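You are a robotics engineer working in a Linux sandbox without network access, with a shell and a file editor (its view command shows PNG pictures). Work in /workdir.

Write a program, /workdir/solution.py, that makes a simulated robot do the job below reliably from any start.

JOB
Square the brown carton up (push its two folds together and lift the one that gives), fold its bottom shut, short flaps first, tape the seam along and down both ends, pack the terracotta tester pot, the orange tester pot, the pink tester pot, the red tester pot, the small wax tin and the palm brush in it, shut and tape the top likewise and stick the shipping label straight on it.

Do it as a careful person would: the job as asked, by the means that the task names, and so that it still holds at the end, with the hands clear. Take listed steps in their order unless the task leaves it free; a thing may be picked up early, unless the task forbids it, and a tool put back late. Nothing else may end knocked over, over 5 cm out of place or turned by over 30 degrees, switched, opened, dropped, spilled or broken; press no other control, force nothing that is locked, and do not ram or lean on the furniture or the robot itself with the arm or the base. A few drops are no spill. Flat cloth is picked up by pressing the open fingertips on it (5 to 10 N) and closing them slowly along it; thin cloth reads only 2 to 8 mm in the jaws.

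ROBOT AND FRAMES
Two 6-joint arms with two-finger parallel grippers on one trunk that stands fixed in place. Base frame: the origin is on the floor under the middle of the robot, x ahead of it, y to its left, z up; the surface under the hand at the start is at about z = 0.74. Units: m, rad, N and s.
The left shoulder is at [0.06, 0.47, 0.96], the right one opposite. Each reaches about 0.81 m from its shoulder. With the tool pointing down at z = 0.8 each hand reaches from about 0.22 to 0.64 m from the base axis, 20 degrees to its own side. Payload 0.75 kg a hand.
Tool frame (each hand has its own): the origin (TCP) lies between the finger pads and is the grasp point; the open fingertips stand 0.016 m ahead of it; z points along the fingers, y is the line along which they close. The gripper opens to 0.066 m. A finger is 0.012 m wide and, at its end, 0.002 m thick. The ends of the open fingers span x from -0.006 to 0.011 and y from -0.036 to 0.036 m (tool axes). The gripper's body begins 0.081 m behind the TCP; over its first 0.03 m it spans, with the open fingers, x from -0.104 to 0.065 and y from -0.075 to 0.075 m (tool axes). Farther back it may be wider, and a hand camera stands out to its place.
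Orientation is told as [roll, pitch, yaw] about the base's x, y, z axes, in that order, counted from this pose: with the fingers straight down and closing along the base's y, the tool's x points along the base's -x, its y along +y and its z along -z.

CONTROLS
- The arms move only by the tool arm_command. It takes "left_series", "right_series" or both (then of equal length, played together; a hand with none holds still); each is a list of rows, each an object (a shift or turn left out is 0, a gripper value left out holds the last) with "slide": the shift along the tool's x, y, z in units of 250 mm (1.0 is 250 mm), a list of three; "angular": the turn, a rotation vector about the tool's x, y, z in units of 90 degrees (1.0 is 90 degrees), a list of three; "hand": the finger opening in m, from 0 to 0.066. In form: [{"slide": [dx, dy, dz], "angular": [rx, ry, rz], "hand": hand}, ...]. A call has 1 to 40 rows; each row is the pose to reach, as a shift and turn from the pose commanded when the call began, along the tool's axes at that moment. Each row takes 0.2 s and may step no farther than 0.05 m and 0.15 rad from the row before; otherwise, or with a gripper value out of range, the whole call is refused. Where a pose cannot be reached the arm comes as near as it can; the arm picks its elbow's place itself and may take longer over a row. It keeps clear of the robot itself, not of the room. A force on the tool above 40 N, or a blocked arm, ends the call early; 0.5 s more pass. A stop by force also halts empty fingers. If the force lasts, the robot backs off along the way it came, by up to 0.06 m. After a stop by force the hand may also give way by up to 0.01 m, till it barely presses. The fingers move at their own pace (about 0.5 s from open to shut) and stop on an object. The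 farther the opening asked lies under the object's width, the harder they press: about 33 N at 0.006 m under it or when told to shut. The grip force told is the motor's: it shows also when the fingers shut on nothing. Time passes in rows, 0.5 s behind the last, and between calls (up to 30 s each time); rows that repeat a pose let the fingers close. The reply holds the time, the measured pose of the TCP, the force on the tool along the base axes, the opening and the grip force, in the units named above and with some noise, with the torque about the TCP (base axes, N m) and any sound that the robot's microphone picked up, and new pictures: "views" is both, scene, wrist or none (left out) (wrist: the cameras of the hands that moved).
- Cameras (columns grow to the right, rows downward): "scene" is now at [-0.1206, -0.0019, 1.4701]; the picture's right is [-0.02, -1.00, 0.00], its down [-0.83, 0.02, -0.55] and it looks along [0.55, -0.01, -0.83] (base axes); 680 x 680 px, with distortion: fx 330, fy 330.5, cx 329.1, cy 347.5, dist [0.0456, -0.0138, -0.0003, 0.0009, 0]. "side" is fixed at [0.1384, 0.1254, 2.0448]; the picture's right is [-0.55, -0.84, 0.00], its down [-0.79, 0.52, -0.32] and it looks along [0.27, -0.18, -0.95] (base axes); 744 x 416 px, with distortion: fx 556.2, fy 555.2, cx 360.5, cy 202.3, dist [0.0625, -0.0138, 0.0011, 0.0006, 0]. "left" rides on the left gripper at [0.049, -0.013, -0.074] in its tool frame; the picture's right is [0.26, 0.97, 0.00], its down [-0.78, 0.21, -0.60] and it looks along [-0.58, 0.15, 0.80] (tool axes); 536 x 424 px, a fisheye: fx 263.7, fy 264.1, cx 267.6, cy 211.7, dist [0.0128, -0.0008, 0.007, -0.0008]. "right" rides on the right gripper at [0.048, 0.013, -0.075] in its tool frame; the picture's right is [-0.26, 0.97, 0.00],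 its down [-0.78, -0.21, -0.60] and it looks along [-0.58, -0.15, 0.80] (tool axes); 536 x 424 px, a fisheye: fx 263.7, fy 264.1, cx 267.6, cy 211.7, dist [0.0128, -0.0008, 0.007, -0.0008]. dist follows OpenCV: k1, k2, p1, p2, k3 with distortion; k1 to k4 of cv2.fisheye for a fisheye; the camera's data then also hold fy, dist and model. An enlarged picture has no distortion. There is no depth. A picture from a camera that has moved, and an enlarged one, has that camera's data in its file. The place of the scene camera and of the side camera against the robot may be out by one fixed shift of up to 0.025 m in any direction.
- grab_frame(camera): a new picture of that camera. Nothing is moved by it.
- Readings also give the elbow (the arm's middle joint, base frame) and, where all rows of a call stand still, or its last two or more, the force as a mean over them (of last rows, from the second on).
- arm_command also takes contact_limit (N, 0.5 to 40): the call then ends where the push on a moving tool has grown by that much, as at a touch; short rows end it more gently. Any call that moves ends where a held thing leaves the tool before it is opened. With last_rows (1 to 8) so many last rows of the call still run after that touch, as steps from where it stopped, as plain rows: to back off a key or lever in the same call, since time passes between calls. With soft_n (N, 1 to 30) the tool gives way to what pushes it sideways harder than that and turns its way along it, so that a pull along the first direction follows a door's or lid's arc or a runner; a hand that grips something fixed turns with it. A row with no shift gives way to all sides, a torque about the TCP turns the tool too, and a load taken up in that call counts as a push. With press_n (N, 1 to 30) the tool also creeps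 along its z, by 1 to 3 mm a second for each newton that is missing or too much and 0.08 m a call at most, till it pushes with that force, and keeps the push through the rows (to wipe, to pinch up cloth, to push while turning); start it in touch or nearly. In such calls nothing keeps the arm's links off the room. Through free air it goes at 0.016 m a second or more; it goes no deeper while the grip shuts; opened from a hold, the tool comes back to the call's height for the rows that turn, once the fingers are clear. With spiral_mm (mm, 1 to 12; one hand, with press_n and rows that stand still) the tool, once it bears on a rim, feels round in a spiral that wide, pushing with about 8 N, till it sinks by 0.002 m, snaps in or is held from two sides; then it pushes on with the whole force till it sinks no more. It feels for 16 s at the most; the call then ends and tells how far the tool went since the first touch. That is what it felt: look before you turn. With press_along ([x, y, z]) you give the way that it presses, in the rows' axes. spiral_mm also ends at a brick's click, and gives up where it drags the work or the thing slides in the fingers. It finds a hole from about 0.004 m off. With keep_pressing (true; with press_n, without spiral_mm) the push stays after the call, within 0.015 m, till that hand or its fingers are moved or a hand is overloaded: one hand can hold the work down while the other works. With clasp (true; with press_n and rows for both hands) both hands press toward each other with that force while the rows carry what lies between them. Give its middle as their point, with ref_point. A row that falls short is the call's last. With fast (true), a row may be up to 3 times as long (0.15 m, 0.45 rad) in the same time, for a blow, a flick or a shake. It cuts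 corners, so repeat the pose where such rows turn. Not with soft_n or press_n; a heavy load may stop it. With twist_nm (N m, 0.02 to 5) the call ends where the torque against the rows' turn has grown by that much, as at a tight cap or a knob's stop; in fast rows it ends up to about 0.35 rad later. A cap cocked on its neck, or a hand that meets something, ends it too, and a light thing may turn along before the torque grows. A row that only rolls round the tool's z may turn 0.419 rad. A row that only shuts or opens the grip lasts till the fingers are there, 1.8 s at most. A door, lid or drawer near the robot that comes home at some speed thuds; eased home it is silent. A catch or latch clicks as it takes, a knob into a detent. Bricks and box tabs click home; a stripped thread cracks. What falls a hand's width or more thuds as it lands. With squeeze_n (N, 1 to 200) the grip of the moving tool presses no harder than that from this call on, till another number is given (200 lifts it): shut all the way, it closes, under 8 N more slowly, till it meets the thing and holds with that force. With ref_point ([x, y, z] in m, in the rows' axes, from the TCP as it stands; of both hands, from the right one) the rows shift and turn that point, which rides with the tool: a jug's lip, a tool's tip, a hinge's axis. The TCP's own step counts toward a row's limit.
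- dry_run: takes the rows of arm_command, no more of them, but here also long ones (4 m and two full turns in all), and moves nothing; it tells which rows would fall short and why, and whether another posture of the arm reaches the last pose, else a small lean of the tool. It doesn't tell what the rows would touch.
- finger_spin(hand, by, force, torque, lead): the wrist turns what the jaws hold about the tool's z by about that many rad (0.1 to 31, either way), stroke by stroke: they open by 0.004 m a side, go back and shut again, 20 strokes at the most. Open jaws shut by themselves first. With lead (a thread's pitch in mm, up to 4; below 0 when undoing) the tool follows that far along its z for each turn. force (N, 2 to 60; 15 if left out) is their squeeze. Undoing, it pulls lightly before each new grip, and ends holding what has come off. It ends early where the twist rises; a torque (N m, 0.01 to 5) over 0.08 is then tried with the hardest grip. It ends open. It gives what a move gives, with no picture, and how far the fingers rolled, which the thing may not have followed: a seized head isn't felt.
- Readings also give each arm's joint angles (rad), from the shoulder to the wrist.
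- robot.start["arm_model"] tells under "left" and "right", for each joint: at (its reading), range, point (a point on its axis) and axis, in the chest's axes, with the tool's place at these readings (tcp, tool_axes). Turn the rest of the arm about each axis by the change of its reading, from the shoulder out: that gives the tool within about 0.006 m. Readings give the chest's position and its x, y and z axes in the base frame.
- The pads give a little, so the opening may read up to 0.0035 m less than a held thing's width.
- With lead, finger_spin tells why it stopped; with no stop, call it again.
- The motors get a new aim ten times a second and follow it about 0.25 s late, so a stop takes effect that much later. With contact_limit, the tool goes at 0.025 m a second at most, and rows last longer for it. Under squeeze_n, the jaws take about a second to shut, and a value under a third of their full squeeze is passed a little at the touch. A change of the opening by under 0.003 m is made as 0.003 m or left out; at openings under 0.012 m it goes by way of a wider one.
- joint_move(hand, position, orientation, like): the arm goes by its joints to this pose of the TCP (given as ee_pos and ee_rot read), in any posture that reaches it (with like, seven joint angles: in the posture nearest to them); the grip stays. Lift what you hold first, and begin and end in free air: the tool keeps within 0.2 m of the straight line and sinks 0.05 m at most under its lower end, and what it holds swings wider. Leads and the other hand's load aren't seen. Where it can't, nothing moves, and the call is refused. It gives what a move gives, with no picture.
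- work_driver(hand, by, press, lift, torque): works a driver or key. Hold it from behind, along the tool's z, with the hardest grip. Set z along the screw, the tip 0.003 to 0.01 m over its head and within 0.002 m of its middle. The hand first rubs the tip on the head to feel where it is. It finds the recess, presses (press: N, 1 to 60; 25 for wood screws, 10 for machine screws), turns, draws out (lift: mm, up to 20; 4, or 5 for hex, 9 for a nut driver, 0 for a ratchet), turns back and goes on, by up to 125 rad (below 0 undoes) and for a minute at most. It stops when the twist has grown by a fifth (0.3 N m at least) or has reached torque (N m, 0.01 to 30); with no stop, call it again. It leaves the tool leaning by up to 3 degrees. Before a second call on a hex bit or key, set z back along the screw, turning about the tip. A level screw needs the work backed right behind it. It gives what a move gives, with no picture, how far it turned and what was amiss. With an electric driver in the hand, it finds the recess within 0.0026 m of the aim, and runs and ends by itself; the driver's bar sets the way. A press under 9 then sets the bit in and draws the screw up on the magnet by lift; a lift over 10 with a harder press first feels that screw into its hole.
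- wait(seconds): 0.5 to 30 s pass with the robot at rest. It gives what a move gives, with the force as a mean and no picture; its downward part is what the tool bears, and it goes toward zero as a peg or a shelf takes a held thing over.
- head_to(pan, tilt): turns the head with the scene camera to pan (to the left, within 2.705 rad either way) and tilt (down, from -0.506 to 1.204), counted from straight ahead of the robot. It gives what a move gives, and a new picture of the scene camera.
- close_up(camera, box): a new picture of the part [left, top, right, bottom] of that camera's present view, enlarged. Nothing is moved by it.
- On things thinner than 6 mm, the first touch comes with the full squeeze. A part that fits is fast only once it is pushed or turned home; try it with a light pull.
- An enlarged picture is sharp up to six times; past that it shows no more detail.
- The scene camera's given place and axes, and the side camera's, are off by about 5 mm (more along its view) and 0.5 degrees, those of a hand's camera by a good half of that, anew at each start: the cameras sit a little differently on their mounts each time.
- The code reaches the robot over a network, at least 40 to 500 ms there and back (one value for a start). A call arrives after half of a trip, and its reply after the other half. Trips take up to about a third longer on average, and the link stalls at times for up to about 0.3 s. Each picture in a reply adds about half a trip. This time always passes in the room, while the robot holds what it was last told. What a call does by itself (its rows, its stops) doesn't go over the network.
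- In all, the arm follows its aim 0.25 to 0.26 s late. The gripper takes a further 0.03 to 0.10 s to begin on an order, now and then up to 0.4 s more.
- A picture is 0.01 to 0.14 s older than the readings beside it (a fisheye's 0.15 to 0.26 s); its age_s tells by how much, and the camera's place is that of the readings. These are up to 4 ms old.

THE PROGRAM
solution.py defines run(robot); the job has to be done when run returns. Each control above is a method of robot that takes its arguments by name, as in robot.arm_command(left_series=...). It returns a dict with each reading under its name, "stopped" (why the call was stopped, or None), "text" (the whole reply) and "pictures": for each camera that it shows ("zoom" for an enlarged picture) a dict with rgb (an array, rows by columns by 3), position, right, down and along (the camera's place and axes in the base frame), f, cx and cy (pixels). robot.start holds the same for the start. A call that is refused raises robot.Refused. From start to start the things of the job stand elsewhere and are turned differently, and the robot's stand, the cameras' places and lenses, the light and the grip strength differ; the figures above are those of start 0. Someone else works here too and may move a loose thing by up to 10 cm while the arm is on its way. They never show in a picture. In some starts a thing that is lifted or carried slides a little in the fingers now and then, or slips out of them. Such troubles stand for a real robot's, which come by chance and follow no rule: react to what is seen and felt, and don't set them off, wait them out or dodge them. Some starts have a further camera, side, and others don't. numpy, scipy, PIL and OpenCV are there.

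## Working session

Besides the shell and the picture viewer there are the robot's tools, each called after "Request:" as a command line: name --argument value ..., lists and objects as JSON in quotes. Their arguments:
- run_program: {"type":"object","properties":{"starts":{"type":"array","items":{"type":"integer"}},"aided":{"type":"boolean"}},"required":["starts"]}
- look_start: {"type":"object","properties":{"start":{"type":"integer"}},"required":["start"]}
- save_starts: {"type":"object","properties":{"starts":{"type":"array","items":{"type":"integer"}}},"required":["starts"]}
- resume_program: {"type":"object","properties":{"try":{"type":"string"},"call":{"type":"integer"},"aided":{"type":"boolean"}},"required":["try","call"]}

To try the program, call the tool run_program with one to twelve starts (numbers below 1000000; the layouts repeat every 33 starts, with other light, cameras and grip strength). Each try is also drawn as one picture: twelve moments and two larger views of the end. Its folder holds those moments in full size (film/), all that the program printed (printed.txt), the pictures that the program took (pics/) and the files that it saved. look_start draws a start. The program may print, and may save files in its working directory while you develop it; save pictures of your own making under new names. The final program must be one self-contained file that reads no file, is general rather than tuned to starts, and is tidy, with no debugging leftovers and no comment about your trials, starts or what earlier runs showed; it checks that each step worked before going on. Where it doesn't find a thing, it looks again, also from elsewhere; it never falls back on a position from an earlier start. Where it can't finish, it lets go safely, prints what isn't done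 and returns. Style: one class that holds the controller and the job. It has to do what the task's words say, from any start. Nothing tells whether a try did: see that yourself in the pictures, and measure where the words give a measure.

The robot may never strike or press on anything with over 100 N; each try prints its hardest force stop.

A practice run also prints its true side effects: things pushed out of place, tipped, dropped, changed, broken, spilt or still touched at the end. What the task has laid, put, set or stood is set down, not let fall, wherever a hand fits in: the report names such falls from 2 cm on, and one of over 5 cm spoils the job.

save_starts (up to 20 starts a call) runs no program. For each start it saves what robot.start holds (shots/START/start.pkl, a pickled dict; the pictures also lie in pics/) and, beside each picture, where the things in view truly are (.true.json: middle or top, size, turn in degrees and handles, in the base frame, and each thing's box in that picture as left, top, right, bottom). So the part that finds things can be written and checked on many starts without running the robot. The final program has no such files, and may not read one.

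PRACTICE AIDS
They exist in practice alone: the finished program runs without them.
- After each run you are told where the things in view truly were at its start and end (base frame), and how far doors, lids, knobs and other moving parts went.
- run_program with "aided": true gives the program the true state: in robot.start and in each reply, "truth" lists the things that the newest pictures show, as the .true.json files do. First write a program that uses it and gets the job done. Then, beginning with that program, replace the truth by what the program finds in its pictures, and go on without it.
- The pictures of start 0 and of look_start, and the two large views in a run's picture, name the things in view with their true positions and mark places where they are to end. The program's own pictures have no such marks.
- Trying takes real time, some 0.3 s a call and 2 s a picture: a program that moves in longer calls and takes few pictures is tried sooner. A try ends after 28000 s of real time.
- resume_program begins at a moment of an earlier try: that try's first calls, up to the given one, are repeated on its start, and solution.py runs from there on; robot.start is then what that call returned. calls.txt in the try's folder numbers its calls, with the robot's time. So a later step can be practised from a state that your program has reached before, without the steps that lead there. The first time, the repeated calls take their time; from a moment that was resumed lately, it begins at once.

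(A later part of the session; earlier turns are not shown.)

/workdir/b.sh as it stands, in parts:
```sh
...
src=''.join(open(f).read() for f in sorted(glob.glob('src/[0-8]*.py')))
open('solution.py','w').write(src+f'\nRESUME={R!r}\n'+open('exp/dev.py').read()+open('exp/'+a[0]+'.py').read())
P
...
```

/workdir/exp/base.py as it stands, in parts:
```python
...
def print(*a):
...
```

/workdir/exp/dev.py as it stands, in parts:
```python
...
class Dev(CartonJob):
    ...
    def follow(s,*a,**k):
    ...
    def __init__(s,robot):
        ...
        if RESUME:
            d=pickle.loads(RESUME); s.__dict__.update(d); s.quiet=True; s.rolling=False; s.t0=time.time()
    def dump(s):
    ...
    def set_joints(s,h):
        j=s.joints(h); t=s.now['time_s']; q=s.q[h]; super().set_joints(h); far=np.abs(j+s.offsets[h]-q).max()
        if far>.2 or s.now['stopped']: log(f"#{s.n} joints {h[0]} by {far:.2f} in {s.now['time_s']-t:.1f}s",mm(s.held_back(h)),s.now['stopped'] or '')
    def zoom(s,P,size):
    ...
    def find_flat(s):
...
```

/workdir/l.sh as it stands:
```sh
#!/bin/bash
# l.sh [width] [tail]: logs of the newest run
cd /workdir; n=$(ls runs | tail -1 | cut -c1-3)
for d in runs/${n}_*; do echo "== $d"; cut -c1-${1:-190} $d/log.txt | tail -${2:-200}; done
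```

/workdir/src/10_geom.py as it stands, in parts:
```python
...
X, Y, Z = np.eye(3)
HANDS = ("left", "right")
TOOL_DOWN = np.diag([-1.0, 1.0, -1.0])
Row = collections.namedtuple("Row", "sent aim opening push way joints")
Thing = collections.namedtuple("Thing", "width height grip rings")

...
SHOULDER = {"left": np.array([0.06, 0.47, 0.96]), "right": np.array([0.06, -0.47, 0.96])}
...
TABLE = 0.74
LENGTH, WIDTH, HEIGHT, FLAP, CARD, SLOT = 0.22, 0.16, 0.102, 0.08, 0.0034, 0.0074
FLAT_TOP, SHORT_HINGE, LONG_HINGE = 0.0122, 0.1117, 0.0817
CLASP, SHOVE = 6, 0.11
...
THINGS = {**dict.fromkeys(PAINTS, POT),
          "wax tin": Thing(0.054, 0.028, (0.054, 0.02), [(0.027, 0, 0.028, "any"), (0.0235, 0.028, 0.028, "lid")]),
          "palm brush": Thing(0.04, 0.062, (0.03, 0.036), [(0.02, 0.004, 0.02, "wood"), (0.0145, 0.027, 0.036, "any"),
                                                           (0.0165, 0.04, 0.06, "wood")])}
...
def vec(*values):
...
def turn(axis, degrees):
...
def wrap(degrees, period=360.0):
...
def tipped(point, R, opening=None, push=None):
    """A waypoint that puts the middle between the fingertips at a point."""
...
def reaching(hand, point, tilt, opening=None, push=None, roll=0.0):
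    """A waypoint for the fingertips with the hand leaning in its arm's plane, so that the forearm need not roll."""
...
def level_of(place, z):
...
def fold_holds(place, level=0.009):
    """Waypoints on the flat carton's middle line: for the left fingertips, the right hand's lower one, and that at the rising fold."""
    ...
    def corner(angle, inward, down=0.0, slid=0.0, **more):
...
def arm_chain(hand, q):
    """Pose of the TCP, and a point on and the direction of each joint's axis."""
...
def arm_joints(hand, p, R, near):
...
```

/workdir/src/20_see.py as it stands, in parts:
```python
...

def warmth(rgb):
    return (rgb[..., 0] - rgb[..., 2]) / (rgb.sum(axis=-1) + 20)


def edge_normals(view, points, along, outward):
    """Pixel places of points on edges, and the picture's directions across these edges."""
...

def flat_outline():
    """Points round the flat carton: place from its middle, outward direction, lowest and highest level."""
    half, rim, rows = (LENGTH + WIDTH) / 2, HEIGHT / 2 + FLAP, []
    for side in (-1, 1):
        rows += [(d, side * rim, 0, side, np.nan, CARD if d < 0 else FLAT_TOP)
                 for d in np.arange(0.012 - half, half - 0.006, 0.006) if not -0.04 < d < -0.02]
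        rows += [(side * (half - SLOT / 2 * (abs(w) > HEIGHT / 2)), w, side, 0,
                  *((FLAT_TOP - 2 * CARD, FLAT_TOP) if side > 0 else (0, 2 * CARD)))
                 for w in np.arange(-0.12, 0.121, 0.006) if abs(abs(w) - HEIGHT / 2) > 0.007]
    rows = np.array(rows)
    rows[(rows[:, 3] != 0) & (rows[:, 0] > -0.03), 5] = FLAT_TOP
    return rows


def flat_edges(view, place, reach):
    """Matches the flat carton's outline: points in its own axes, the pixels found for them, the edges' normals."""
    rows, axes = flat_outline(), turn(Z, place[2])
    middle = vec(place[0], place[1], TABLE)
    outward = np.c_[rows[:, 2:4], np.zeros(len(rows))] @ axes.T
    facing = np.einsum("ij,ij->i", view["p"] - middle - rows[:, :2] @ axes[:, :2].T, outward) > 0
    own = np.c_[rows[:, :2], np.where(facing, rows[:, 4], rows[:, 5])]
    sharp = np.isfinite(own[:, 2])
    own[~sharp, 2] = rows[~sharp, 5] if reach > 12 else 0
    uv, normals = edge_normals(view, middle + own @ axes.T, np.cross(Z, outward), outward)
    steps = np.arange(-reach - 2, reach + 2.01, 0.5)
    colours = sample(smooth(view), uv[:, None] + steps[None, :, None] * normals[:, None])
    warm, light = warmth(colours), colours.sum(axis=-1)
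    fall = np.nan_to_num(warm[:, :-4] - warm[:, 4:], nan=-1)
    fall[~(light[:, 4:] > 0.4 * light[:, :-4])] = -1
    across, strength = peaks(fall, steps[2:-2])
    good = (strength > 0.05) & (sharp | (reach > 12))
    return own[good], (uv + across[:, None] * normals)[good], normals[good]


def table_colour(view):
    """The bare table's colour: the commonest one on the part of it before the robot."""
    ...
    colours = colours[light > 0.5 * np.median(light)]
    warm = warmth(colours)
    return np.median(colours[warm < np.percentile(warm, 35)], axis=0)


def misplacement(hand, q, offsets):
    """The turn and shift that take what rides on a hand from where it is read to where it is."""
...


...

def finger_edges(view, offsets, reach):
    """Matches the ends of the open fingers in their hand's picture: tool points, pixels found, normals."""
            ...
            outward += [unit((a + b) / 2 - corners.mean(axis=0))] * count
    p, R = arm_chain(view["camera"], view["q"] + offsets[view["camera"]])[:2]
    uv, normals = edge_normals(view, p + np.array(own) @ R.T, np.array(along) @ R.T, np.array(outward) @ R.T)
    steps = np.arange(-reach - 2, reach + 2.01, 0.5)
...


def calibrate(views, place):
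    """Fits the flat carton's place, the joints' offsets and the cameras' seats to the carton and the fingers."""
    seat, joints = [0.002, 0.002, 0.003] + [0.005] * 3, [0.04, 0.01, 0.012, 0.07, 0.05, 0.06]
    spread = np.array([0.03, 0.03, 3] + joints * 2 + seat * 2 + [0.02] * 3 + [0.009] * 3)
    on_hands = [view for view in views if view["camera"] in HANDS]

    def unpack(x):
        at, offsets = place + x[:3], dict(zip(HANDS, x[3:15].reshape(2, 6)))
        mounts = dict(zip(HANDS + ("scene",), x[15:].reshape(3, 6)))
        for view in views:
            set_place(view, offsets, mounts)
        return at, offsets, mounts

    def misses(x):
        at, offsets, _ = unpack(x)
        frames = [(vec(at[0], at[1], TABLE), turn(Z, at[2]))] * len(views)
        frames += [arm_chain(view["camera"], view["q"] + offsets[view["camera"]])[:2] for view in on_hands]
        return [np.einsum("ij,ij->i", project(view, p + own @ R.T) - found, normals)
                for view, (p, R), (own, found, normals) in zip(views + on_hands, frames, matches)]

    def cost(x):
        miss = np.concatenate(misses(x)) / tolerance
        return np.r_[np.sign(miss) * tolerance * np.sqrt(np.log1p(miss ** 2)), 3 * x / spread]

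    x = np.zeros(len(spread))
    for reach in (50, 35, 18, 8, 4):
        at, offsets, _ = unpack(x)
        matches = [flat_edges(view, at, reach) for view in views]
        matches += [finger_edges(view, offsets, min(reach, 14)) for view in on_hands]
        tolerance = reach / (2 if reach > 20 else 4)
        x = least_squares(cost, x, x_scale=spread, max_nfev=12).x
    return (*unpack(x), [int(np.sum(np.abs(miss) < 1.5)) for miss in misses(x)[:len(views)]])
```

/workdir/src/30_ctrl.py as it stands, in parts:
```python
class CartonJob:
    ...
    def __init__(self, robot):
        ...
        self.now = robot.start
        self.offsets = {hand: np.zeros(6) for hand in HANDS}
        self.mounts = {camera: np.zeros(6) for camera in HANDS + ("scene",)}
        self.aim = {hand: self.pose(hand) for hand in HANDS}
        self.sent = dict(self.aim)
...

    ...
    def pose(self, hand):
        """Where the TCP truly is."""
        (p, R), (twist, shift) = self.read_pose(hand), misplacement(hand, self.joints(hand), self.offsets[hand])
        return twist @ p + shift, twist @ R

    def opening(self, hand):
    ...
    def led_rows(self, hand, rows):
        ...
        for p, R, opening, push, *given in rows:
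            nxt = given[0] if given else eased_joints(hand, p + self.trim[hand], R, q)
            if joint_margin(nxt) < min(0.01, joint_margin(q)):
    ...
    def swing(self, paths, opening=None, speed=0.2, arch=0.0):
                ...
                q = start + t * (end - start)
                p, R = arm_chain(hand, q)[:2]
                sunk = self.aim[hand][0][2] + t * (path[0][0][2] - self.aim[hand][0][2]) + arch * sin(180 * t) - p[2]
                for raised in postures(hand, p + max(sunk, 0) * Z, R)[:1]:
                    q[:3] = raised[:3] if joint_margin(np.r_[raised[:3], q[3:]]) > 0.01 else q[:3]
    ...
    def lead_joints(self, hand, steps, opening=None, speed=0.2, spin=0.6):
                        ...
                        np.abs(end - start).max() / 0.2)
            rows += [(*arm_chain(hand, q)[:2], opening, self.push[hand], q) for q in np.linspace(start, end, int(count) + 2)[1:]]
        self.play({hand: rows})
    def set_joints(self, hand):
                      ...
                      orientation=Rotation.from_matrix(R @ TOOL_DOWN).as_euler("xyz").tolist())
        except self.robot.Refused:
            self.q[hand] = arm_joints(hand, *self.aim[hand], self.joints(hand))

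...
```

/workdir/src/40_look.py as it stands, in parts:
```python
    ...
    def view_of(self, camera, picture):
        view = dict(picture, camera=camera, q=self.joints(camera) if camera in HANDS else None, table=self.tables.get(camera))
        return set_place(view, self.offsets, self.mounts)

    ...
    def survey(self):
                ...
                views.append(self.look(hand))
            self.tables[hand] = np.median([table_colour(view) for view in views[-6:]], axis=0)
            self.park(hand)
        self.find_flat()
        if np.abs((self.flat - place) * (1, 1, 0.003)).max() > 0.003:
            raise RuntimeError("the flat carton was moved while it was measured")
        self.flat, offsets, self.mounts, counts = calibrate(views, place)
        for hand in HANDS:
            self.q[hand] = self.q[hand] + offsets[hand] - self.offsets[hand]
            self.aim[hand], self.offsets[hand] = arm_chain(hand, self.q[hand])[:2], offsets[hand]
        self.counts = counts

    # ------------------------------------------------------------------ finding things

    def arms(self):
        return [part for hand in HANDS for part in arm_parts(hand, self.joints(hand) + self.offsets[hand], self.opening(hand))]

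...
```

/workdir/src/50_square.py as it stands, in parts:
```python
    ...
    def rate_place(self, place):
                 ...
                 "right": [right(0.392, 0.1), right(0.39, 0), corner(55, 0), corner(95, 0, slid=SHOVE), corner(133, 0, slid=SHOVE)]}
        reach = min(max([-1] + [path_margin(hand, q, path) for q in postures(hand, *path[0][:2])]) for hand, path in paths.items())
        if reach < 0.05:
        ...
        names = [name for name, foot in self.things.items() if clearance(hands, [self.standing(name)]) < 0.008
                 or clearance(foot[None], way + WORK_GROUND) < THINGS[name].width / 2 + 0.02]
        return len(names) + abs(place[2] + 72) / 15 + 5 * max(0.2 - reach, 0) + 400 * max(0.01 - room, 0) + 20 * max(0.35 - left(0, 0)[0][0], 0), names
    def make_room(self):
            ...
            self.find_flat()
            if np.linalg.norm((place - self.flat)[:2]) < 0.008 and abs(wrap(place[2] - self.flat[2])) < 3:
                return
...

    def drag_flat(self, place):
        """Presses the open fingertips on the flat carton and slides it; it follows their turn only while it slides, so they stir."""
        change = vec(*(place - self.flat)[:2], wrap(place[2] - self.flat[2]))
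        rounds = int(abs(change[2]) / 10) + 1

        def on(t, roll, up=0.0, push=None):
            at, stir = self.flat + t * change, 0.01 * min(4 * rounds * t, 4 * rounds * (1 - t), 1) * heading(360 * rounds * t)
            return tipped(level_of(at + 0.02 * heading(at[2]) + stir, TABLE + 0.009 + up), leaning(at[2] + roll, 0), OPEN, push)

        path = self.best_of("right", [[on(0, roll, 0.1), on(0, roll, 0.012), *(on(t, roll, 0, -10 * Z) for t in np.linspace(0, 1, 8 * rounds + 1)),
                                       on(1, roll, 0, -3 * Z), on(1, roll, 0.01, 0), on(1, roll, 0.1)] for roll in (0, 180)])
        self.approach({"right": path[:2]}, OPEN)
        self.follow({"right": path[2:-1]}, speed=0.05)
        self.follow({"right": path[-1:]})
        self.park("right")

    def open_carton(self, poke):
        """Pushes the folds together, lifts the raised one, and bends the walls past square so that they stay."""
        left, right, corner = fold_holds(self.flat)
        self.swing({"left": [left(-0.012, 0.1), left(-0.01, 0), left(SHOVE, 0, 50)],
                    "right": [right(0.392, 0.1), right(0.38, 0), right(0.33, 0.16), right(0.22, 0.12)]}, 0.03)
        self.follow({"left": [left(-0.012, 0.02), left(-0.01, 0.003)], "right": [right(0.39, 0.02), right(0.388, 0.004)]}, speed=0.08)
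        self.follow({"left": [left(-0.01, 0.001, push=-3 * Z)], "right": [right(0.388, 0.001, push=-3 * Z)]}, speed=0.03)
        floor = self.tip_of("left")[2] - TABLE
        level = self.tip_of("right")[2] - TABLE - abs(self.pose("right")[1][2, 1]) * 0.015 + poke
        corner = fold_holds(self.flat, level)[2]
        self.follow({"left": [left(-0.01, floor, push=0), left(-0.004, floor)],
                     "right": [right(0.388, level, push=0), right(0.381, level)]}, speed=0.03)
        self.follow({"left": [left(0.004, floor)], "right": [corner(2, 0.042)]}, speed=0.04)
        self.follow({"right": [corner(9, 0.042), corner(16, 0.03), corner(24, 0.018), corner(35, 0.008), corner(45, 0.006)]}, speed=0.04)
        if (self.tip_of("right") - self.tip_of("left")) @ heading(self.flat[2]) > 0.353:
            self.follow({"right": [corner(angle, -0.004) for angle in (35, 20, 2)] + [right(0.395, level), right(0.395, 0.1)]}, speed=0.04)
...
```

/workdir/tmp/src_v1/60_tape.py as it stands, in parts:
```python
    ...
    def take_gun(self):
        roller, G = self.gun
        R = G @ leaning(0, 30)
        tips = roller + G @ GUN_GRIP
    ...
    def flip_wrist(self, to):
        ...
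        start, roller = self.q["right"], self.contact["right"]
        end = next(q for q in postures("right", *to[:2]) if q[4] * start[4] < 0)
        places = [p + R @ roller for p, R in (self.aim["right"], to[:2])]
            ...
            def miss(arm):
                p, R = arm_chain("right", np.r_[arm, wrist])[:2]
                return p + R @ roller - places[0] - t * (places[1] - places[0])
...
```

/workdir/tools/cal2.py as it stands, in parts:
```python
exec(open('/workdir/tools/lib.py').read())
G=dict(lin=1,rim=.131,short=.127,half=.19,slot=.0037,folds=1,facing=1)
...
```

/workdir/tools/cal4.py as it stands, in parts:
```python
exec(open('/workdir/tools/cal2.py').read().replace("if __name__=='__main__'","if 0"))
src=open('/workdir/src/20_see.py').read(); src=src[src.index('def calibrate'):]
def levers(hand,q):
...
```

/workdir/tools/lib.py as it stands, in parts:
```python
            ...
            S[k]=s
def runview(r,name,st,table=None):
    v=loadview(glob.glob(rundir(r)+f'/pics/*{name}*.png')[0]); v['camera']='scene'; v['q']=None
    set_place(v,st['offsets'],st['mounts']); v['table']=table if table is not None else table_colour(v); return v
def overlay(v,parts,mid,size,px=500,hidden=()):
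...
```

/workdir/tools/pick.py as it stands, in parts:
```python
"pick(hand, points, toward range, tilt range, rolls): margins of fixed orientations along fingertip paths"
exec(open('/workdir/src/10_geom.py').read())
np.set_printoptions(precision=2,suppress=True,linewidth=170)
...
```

View /workdir/tmp/m.png

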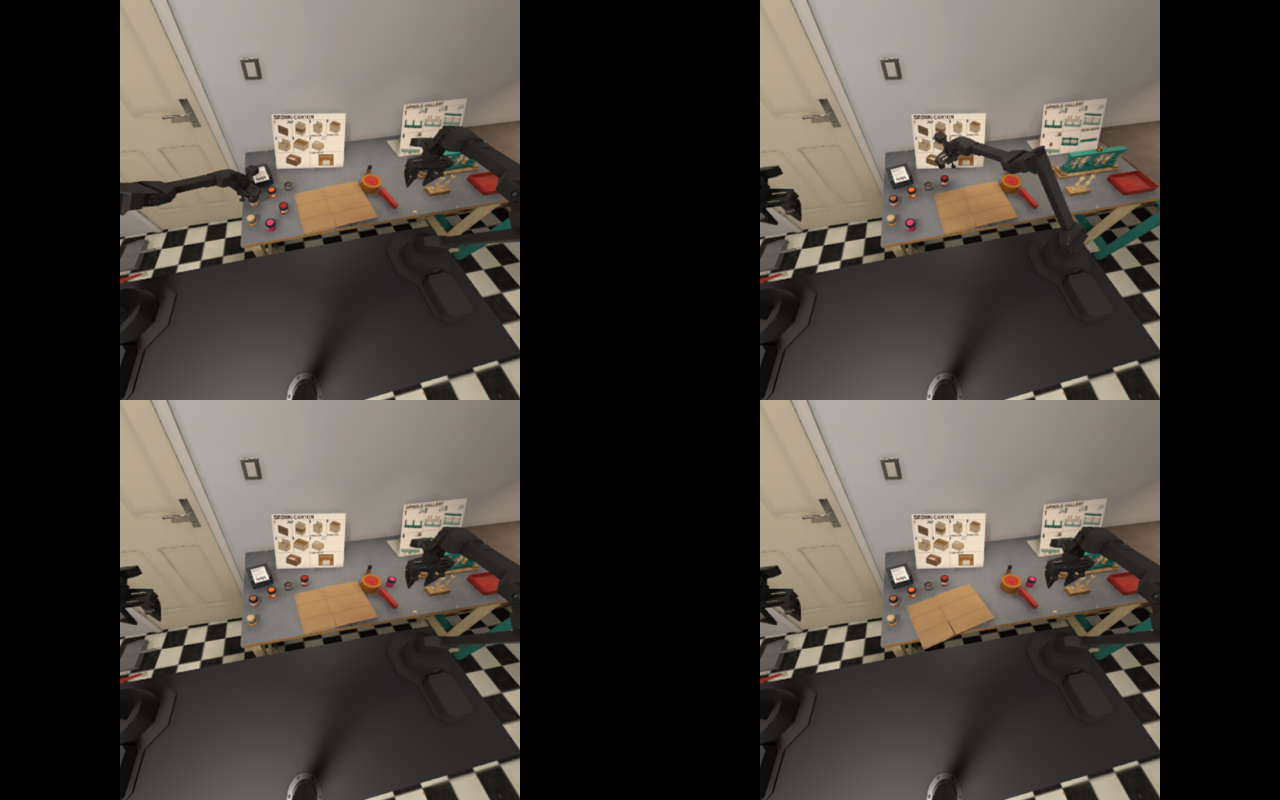

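```bash
cd /workdir && python3 - <<'E'
p='src/20_see.py'; s=open(p).read()
a=s.index('def flat_outline'); b=s.index('def table_colour')
s=s[:a]+'''def flat_outline():
    """Points round the flat carton: two that may show as its outline from behind, the one that does from before it, and the way out."""
    half, rim, rows = (LENGTH + WIDTH) / 2, HEIGHT / 2 + FLAP, []
    for side in (-1, 1):
        for d in np.r_[0.012 - half:-0.04:0.006, -0.016:half - 0.006:0.006]:
            long = (d, side * rim, CARD if d < -0.03 else FLAT_TOP)
            short = (d, side * (rim - 0.004), 2 * CARD + 0.035 * (d + half)) if d < -0.03 else long
            rows.append((long, short, (np.nan,) * 3, (0, side, 0)))
        for w in np.r_[-0.12:-0.058:0.006, -0.042:0.043:0.006, 0.06:0.121:0.006]:
            top = vec(side * (half - SLOT / 2 * (abs(w) > HEIGHT / 2)), w, FLAT_TOP if side > 0 else 2 * CARD)
            rows.append((top, top, top - 2 * CARD * Z, (side, 0, 0)))
    return np.array(rows).transpose(1, 0, 2)


def flat_edges(view, place, reach):
    """Matches the flat carton's outline: points in its own axes, the pixels found for them, the edges' normals."""
    (long, short, foot, outward), axes, middle = flat_outline(), turn(Z, place[2]), level_of(place, TABLE)
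    eye = (view["p"] - middle) @ axes
    beyond = [np.sum((edge - eye) * outward, axis=1, keepdims=True) / (eye[2] - edge[:, 2:]) for edge in (long, short)]
    own = np.where(beyond[0] < 0, foot, np.where(beyond[0] > beyond[1], long, short))
    sharp = np.isfinite(own[:, 2])
    own[~sharp] = long[~sharp]
    uv, normals = edge_normals(view, middle + own @ axes.T, np.cross(Z, outward) @ axes.T, outward @ axes.T)
    steps = np.arange(-reach - 2, reach + 2.01, 0.5)
    tone = sample(smooth(view), uv[:, None] + steps[None, :, None] * normals[:, None]) / view["table"]
    warm, light = tone[..., 0] - tone[..., 2], tone.sum(axis=-1)
    fall = np.nan_to_num(warm[:, :-4] - warm[:, 4:], nan=-1)
    fall[~(light[:, 4:] > 0.4 * light[:, :-4])] = -1
    across, strength = peaks(fall, steps[2:-2])
    good = (strength > 0.14) & (sharp | (reach > 12))
    return own[good], (uv + across[:, None] * normals)[good], normals[good]


'''+s[b:]
a=s.index('def misplacement'); b=s.index('def finger_edges')
s=s[:a]+'''def true_pose(hand, q, errors):
    p, R = arm_chain(hand, q + errors.joints)[:2]
    return p + errors.base, R


def corrected(hand, q, errors, p, R):
    """The true pose of something that rides on a hand and is read at a pose."""
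    (read_p, read_R), (true_p, true_R) = arm_chain(hand, q)[:2], true_pose(hand, q, errors)
    return true_p + true_R @ read_R.T @ (p - read_p), true_R @ read_R.T @ R


def set_place(view, errors):
    """Gives a view its camera's true place."""
    camera = view["camera"]
    u, _, v = np.linalg.svd(np.array([view["right"], view["down"], view["along"]]).T)
    p, R = view["position"] + u @ v @ errors[camera].seat[:3], u @ v @ Rotation.from_rotvec(errors[camera].seat[3:]).as_matrix()
    view["p"], view["R"] = corrected(camera, view["q"], errors[camera], p, R) if camera in HANDS else (p, R)
    return view


'''+s[b:]
s=s.replace('def finger_edges(view, offsets, reach)','def finger_edges(view, errors, reach)').replace('''p, R = arm_chain(view["camera"], view["q"] + offsets[view["camera"]])[:2]
    uv''','''p, R = true_pose(view["camera"], view["q"], errors[view["camera"]])
    uv''')
a=s.index('def calibrate')
s=s[:a]+'''def calibrate(views, place):
    """Fits the flat carton's place and the errors of the arms and the cameras to the carton's and the fingers' edges."""
    arm = [0.002, 0.002, 0.003] + [0.005] * 3 + [0.04, 0.01, 0.012, 0.07, 0.05, 0.06] + [0.004, 0.004, 0.002]
    spread = np.array([0.03, 0.03, 3] + arm * 2 + [0.02] * 3 + [0.009] * 3)
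    on_hands = [view for view in views if view["camera"] in HANDS]

    def unpack(x):
        errors = {camera: Errors(*np.split(part, (6, 12))) for camera, part in zip(CAMERAS, np.split(x[3:], (15, 30)))}
        for view in views:
            set_place(view, errors)
        return place + x[:3], errors

    def misses(x):
        at, errors = unpack(x)
        frames = [(level_of(at, TABLE), turn(Z, at[2]))] * len(views)
        frames += [true_pose(view["camera"], view["q"], errors[view["camera"]]) for view in on_hands]
        return [np.einsum("ij,ij->i", project(view, p + own @ R.T) - found, normals)
                for view, (p, R), (own, found, normals) in zip(views + on_hands, frames, matches)]

    def cost(x):
        miss = np.concatenate(misses(x)) / tolerance
        return np.r_[np.sign(miss) * tolerance * np.sqrt(np.log1p(miss ** 2)), 3 * x / spread]

    x = np.zeros(len(spread))
    for reach in (50, 35, 18, 8, 4):
        at, errors = unpack(x)
        matches = [flat_edges(view, at, reach) for view in views] + [finger_edges(view, errors, min(reach, 14)) for view in on_hands]
        tolerance = reach / (2 if reach > 20 else 4)
        x = least_squares(cost, x, x_scale=spread, max_nfev=12).x
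    if np.median([np.sum(np.abs(miss) < 1.5) for miss in misses(x)[:len(views)]]) < 60:
        raise RuntimeError("the cameras don't agree on the flat carton")
    return unpack(x)
'''
s=s.replace('''def warmth(rgb):
    return (rgb[..., 0] - rgb[..., 2]) / (rgb.sum(axis=-1) + 20)


''','').replace("warm = warmth(colours)\n","warm = (colours[:, 0] - colours[:, 2]) / (colours.sum(axis=1) + 20)\n")
open(p,'w').write(s)

p='src/10_geom.py'; s=open(p).read()
s=s.replace('HANDS = ("left", "right")\n','HANDS = ("left", "right")\nCAMERAS = HANDS + ("scene",)\n')
s=s.replace('Thing = collections','Errors = collections.namedtuple("Errors", "seat joints base")\nThing = collections')
open(p,'w').write(s)

p='src/30_ctrl.py'; s=open(p).read()
s=s.replace('''        self.offsets = {hand: np.zeros(6) for hand in HANDS}
        self.mounts = {camera: np.zeros(6) for camera in HANDS + ("scene",)}
''','''        self.errors = dict.fromkeys(CAMERAS, Errors(np.zeros(6), np.zeros(6), np.zeros(3)))
''')
s=s.replace('''        (p, R), (twist, shift) = self.read_pose(hand), misplacement(hand, self.joints(hand), self.offsets[hand])
        return twist @ p + shift, twist @ R
''','''        return corrected(hand, self.joints(hand), self.errors[hand], *self.read_pose(hand))

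    def pose_at(self, hand, q):
        p, R = arm_chain(hand, q)[:2]
        return p + self.errors[hand].base, R

    def postures(self, hand, p, R):
        return postures(hand, p - self.errors[hand].base, R)
''')
s=s.replace('self.offsets[hand]','self.errors[hand].joints')
s=s.replace('eased_joints(hand, p + self.trim[hand], R, q)','eased_joints(hand, p + self.trim[hand] - self.errors[hand].base, R, q)')
s=s.replace('for q in postures(hand, *path[0][:2])]','for q in self.postures(hand, *path[0][:2])]')
s=s.replace('''                p, R = arm_chain(hand, q)[:2]
                sunk''','''                p, R = self.pose_at(hand, q)
                sunk''').replace('for raised in postures(','for raised in self.postures(')
s=s.replace('rows += [(*arm_chain(hand, q)[:2], opening','rows += [(*self.pose_at(hand, q), opening')
s=s.replace('''        except self.robot.Refused:
            self.q[hand] = arm_joints(hand, *self.aim[hand], self.joints(hand))''','''        except self.robot.Refused:
            self.q[hand] = min(self.postures(hand, *self.aim[hand]), key=lambda q: np.abs(q - self.joints(hand)).sum(), default=self.q[hand])''')
open(p,'w').write(s)

p='src/40_look.py'; s=open(p).read()
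s=s.replace('self.offsets, self.mounts)','self.errors)')
a=s.index('            self.tables[hand] = np.median'); b=s.index('    # ------------------------------------------------------------------ finding')
s=s[:a]+'''            self.tables[hand] = np.median([table_colour(view) for view in views[-6:]], axis=0)
            self.park(hand)
        self.find_flat()
        if np.abs((self.flat - place) * (1, 1, 0.003)).max() > 0.003:
            raise RuntimeError("the flat carton was moved while it was measured")
        self.flat, errors = calibrate([dict(view, table=table_colour(view)) for view in views], place)
        for hand in HANDS:
            self.q[hand] = self.q[hand] + errors[hand].joints - self.errors[hand].joints
        self.errors = errors
        self.aim = {hand: self.pose_at(hand, self.q[hand]) for hand in HANDS}

'''+s[b:]
s=s.replace('self.joints(hand) + self.offsets[hand]','self.joints(hand) + self.errors[hand].joints')
open(p,'w').write(s)

p='src/60_tape.py'; s=open(p).read()
s=s.replace('next(q for q in postures("right"','next(q for q in self.postures("right"').replace('p, R = arm_chain("right", np.r_[arm, wrist])[:2]','p, R = self.pose_at("right", np.r_[arm, wrist])')
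s=s.replace('roller, G = self.gun\n','roller, G = gun_pose(self.gun)\n')
open(p,'w').write(s)

p='src/50_square.py'; s=open(p).read()
a=s.index('    def drag_flat'); b=s.index('    def open_carton')
s=s[:a]+'''    def drag_flat(self, place):
        """The right fingertips press on the flat carton's middle and slide it, while the left ones turn it by its low end."""
        change = vec(*(place - self.flat)[:2], wrap(place[2] - self.flat[2]))

        def on_flat(t, along, across, up):
            at = self.flat + t * change
            return level_of(at, TABLE + up) + turn(Z, at[2]) @ vec(along, across, 0)

        def right(t, up=0.0, push=None):
            return tipped(on_flat(t, 0.015, 0, FLAT_TOP + up), TOOL_DOWN, 0.02, push)

        def left(t, up, back=0.0, push=None):
            point = on_flat(t, -0.189 - back, -0.11 * np.sign(change[2]), up)
            spare = SHOULDER["left"] - point
            return reaching("left", point, np.interp(np.hypot(*spare[:2]), (0.58, 0.72), (15, 48)), 0.0, push, -90)

        steps = np.linspace(0, 1, 7)
        paths = {"right": [right(0, 0.1), right(0, 0.012), right(0, 0, -6 * Z), *map(right, steps), right(1), right(1, 0.01, 0), right(1, 0.1)]}
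        if abs(change[2]) > 2:
            self.approach({"left": [left(0, up, 0.012) for up in (0.1, 0.015)]}, 0.0)
            self.follow({"left": [left(0, 0.001, 0.012, -3 * Z)]}, speed=0.03)
            level = self.tip_of("left")[2] - TABLE + 0.0015
            self.follow({"left": [left(0, level, 0.012, 0)]})
        self.approach({"right": paths["right"][:2]}, 0.02)
        if abs(change[2]) > 2:
            paths["left"] = [left(0, level, 0.012)] * 3 + [left(t, level) for t in steps] + [left(1, up, 0.012) for up in (level, 0.015, 0.1)]
        self.follow({hand: path[2:-1] for hand, path in paths.items()}, speed=0.05)
        self.follow({hand: path[-1:] for hand, path in paths.items()})
        self.park(*paths)

'''+s[b:]
s=s.replace("< THINGS[name].width / 2 + 0.02]","< THINGS[name].width / 2 + 0.025]").replace("< 0.008 and abs(wrap(place[2] - self.flat[2])) < 3:","< 0.01 and abs(wrap(place[2] - self.flat[2])) < 3.5:")
open(p,'w').write(s)
p='exp/dev.py'; s=open(p).read()
s=s.replace('j+s.offsets[h]-q','j+s.errors[h].joints-q')
s=s.replace("s.__dict__.update(d); s.quiet=True;","s.__dict__.update(d); s.errors=d.get('errors') or {c:Errors(d['mounts'][c],d['offsets'].get(c),np.zeros(3)) for c in CAMERAS}; s.quiet=True;")
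open(p,'w').write(s)
p='tools/lib.py'; s=open(p).read()
s=s.replace("set_place(v,st['offsets'],st['mounts'])","set_place(v,errs(st))").replace("def runview","def errs(d): return d.get('errors') or {c:Errors(d['mounts'][c],d['offsets'].get(c),np.zeros(3)) for c in CAMERAS}\ndef runview")
open(p,'w').write(s)
E
cat > tools/cal6.py <<'E'
exec(open('/workdir/tools/lib.py').read())
for r in sys.argv[1:]:
    V=surveyviews(r); T=runtruth(r); at,E=calibrate([dict(v,table=table_colour(v)) for v in V],pickle.loads(states(r)[9])['flat'])
    print(r,np.round((at-trueflat(T))*[1000,1000,1],1),*[np.round(np.r_[E[h].joints,E[h].base]*1000).astype(int) for h in HANDS])
E
python3 tools/cal6.py 79_1 79_2 79_4 79_8 78_12
cat > exp/e57.py <<'E'
def script(b):
    self=b; left,right,corner=fold_holds(b.flat,.009); b.quiet=False; W=(level_of(b.flat,.88),.45)
    b.zoom(*W); b.watch=W
    self.follow({"right": [corner(angle, -0.003, 0.002, SHOVE, push=0) for angle in (125, 115, 105)]}, speed=0.05)
    self.follow({"right": [corner(98, -0.008, -0.01, SHOVE, opening=0.05)]}, speed=0.05)
    self.follow({"right": [corner(92, -0.02, -0.06, SHOVE, opening=0.05)]}, speed=0.05); b.look('right')
E
./b.sh e57 79_8 167 2>&1 | tail -2
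```

```text
79_1 [ 1.8 -0.5  0.2] [ 11  -4   0 -37   1   9   1   1  -1] [ 12   0   3 -17 -28  70  -1  -2   0]
79_2 [10.9  1.3  0.2] [  3   3  -8   0 -30 -50   1  -1  -1] [ 18   7 -11 -37 -59 -14  -2   0  -1]
79_4 [-1.5 -2.4 -0.3] [-8  5 -9  7 -4 15 -1 -1 -1] [-16  -5   7  25   7  15   0   1   1]
79_8 [-1.9  5.3  0.2] [-14   2   4  47  11  36   0   2   0] [ 0  0 -5 35 10  5  0 -1 -1]
78_12 [1.3 2.  0.5] [ 13  -1  -2 -24  24 -11   2   1   0] [  2   7  -4  18 -26  37  -1  -1   2]
                                                      ~~~~~~~~~~~~^^^^^^^^^^
_pickle.PicklingError: Can't pickle <class '__main__.Errors'>: attribute lookup Errors on __main__ failed
```

Request:
resume_program --try "079_start8" --call 167 --aided true

```text
start 8: the program crashed; ended at 337 s after 0 calls; force stops 0; side effects: kit carton right is still touched; kit carton back is still touched; picture: runs/081_start8/film.png
truly, at the start (base frame, m): brown carton middle [0.423, -0.178, 0.742], turned -87.0 degrees; terracotta tester pot middle [0.357, -0.014, 0.766], turned -96.0 degrees; brown carton inside top [0.379, -0.18, 0.823], turned -87.0 degrees; orange tester pot middle [0.559, 0.05, 0.766], turned -17.0 degrees; pink tester pot middle [0.353, 0.068, 0.766], turned 140.0 degrees; red tester pot middle [0.44, -0.002, 0.766], turned -51.0 degrees; small wax tin middle [0.604, -0.041, 0.754], turned 137.0 degrees; palm brush middle [0.394, 0.152, 0.771], turned -111.0 degrees; shipping label middle [0.662, 0.103, 0.815], turned -77.0 degrees; brown carton left bottom flap middle [0.334, -0.153, 0.748], turned to 0.0 degrees (shut 90.0, open 0.0); brown carton front bottom flap middle [0.332, -0.183, 0.742], turned to 0.0 degrees (shut 90.0, open 0.0);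 brown carton left wall middle [0.421, -0.148, 0.748], turned to 2.0 degrees (shut 90.0, open 0.0); brown carton back bottom flap middle [0.342, -0.343, 0.751], turned to 0.0 degrees (shut 90.0, open 0.0); brown carton left top flap middle [0.509, -0.143, 0.748], turned to 0.0 degrees (shut 90.0, open 0.0); brown carton back wall middle [0.433, -0.337, 0.751], turned to 178.0 degrees (shut 90.0, open 0.0); brown carton front top flap middle [0.514, -0.172, 0.742], turned to 0.0 degrees (shut 90.0, open 0.0)
truly, at the end (base frame, m): brown carton middle [0.419, -0.162, 0.742], turned -75.0 degrees; terracotta tester pot middle [0.516, 0.144, 0.766], turned -73.0 degrees; brown carton inside top [0.376, -0.173, 0.823], turned -75.0 degrees; orange tester pot middle [0.559, 0.05, 0.766], turned -17.0 degrees; pink tester pot middle [0.511, -0.614, 0.766], turned 61.0 degrees; red tester pot middle [0.615, -0.137, 0.766], turned -70.0 degrees; small wax tin middle [0.604, -0.041, 0.754], turned 137.0 degrees; palm brush middle [0.394, 0.152, 0.771], turned -111.0 degrees; shipping label middle [0.662, 0.103, 0.815], turned -77.0 degrees; brown carton right wall middle [0.433, -0.214, 0.801], turned to 135.0 degrees (shut 90.0, open 0.0); brown carton back wall middle [0.391, -0.052, 0.858], turned to 45.0 degrees (shut 90.0, open 0.0); brown carton right top flap middle [0.518, -0.193, 0.801], turned to 0.0 degrees (shut 90.0, open 0.0); brown carton back top flap middle [0.479, -0.029, 0.858], turned to 0.0 degrees (shut 90.0, open 0.0); brown carton right bottom flap middle [0.348, -0.236, 0.801], turned to 0.0 degrees (shut 90.0, open 0.0); brown carton back bottom flap middle [0.303, -0.075, 0.858], turned to 0.0 degrees (shut 90.0, open 0.0); brown carton front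 top flap middle [0.508, -0.139, 0.742], turned to 0.1 degrees (shut 90.0, open 0.0)
truly, parts that move: brown carton left bottom flap turns from 90 (shut) to 0 (open) degrees: 0 at the start, 0 to 0 on the way, 0 at the end; brown carton front bottom flap turns from 90 (shut) to 0 (open) degrees: 0 at the start, 0 to 0.5 on the way, 0.5 at the end; brown carton left wall turns from 90 (shut) to 0 (open) degrees: 2 at the start, 2 to 135 on the way, 135 at the end; brown carton back bottom flap turns from 90 (shut) to 0 (open) degrees: 0 at the start, 0 to 0 on the way, 0 at the end; brown carton left top flap turns from 90 (shut) to 0 (open) degrees: 0 at the start, 0 to 0 on the way, -0 at the end; brown carton back wall turns from 90 (shut) to 0 (open) degrees: 178 at the start, 45 to 178 on the way, 45 at the end; brown carton front top flap turns from 90 (shut) to 0 (open) degrees: 0 at the start, 0 to 0.1 on the way, 0.1 at the end; brown carton back top flap turns from 90 (shut) to 0 (open) degrees: 0 at the start, 0 to 0 on the way, 0 at the end
Traceback (most recent call last):
  File "solution.py", line 1510, in run
    b.dump(); log(f"end #{b.n} t={b.now['time_s']:.0f} real={time.time()-b.t0:.0f}")
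    ~~~~~~^^
  File "solution.py", line 1455, in dump
    with open('state.pk','ab') as f: pickle.dump((s.n,pickle.dumps(strip(d))),f)
                                                      ~~~~~~~~~~~~^^^^^^^^^^
_pickle.PicklingError: Can't pickle <class '<run_path>.Errors'>: import of module '<run_path>' failed
```

```bash
cd /workdir && ./l.sh 150; python3 tools/m.py last -k zoom -c 4 -s 400
```

```text
== runs/081_start8
line 1507, in run line 1541, in script line 1478, in zoom line 1490, in look_close line 857, in look_close line 1457, in call line 1455, in dumpTraceback (most recent call last):
  File "/workdir/tools/m.py", line 30, in <module>
    cv2.imwrite(out,np.vstack([np.hstack(ims[i:i+cols]) for i in range(0,len(ims),cols)])); print(d,len(fs))
                    ~~~~~~~~~^^^^^^^^^^^^^^^^^^^^^^^^^^^^^^^^^^^^^^^^^^^^^^^^^^^^^^^^^^^^
    return _nx.concatenate(arrs, 0, dtype=dtype, casting=casting)
           ~~~~~~~~~~~~~~~^^^^^^^^^^^^^^^^^^^^^^^^^^^^^^^^^^^^^^^
ValueError: need at least one array to concatenate
```

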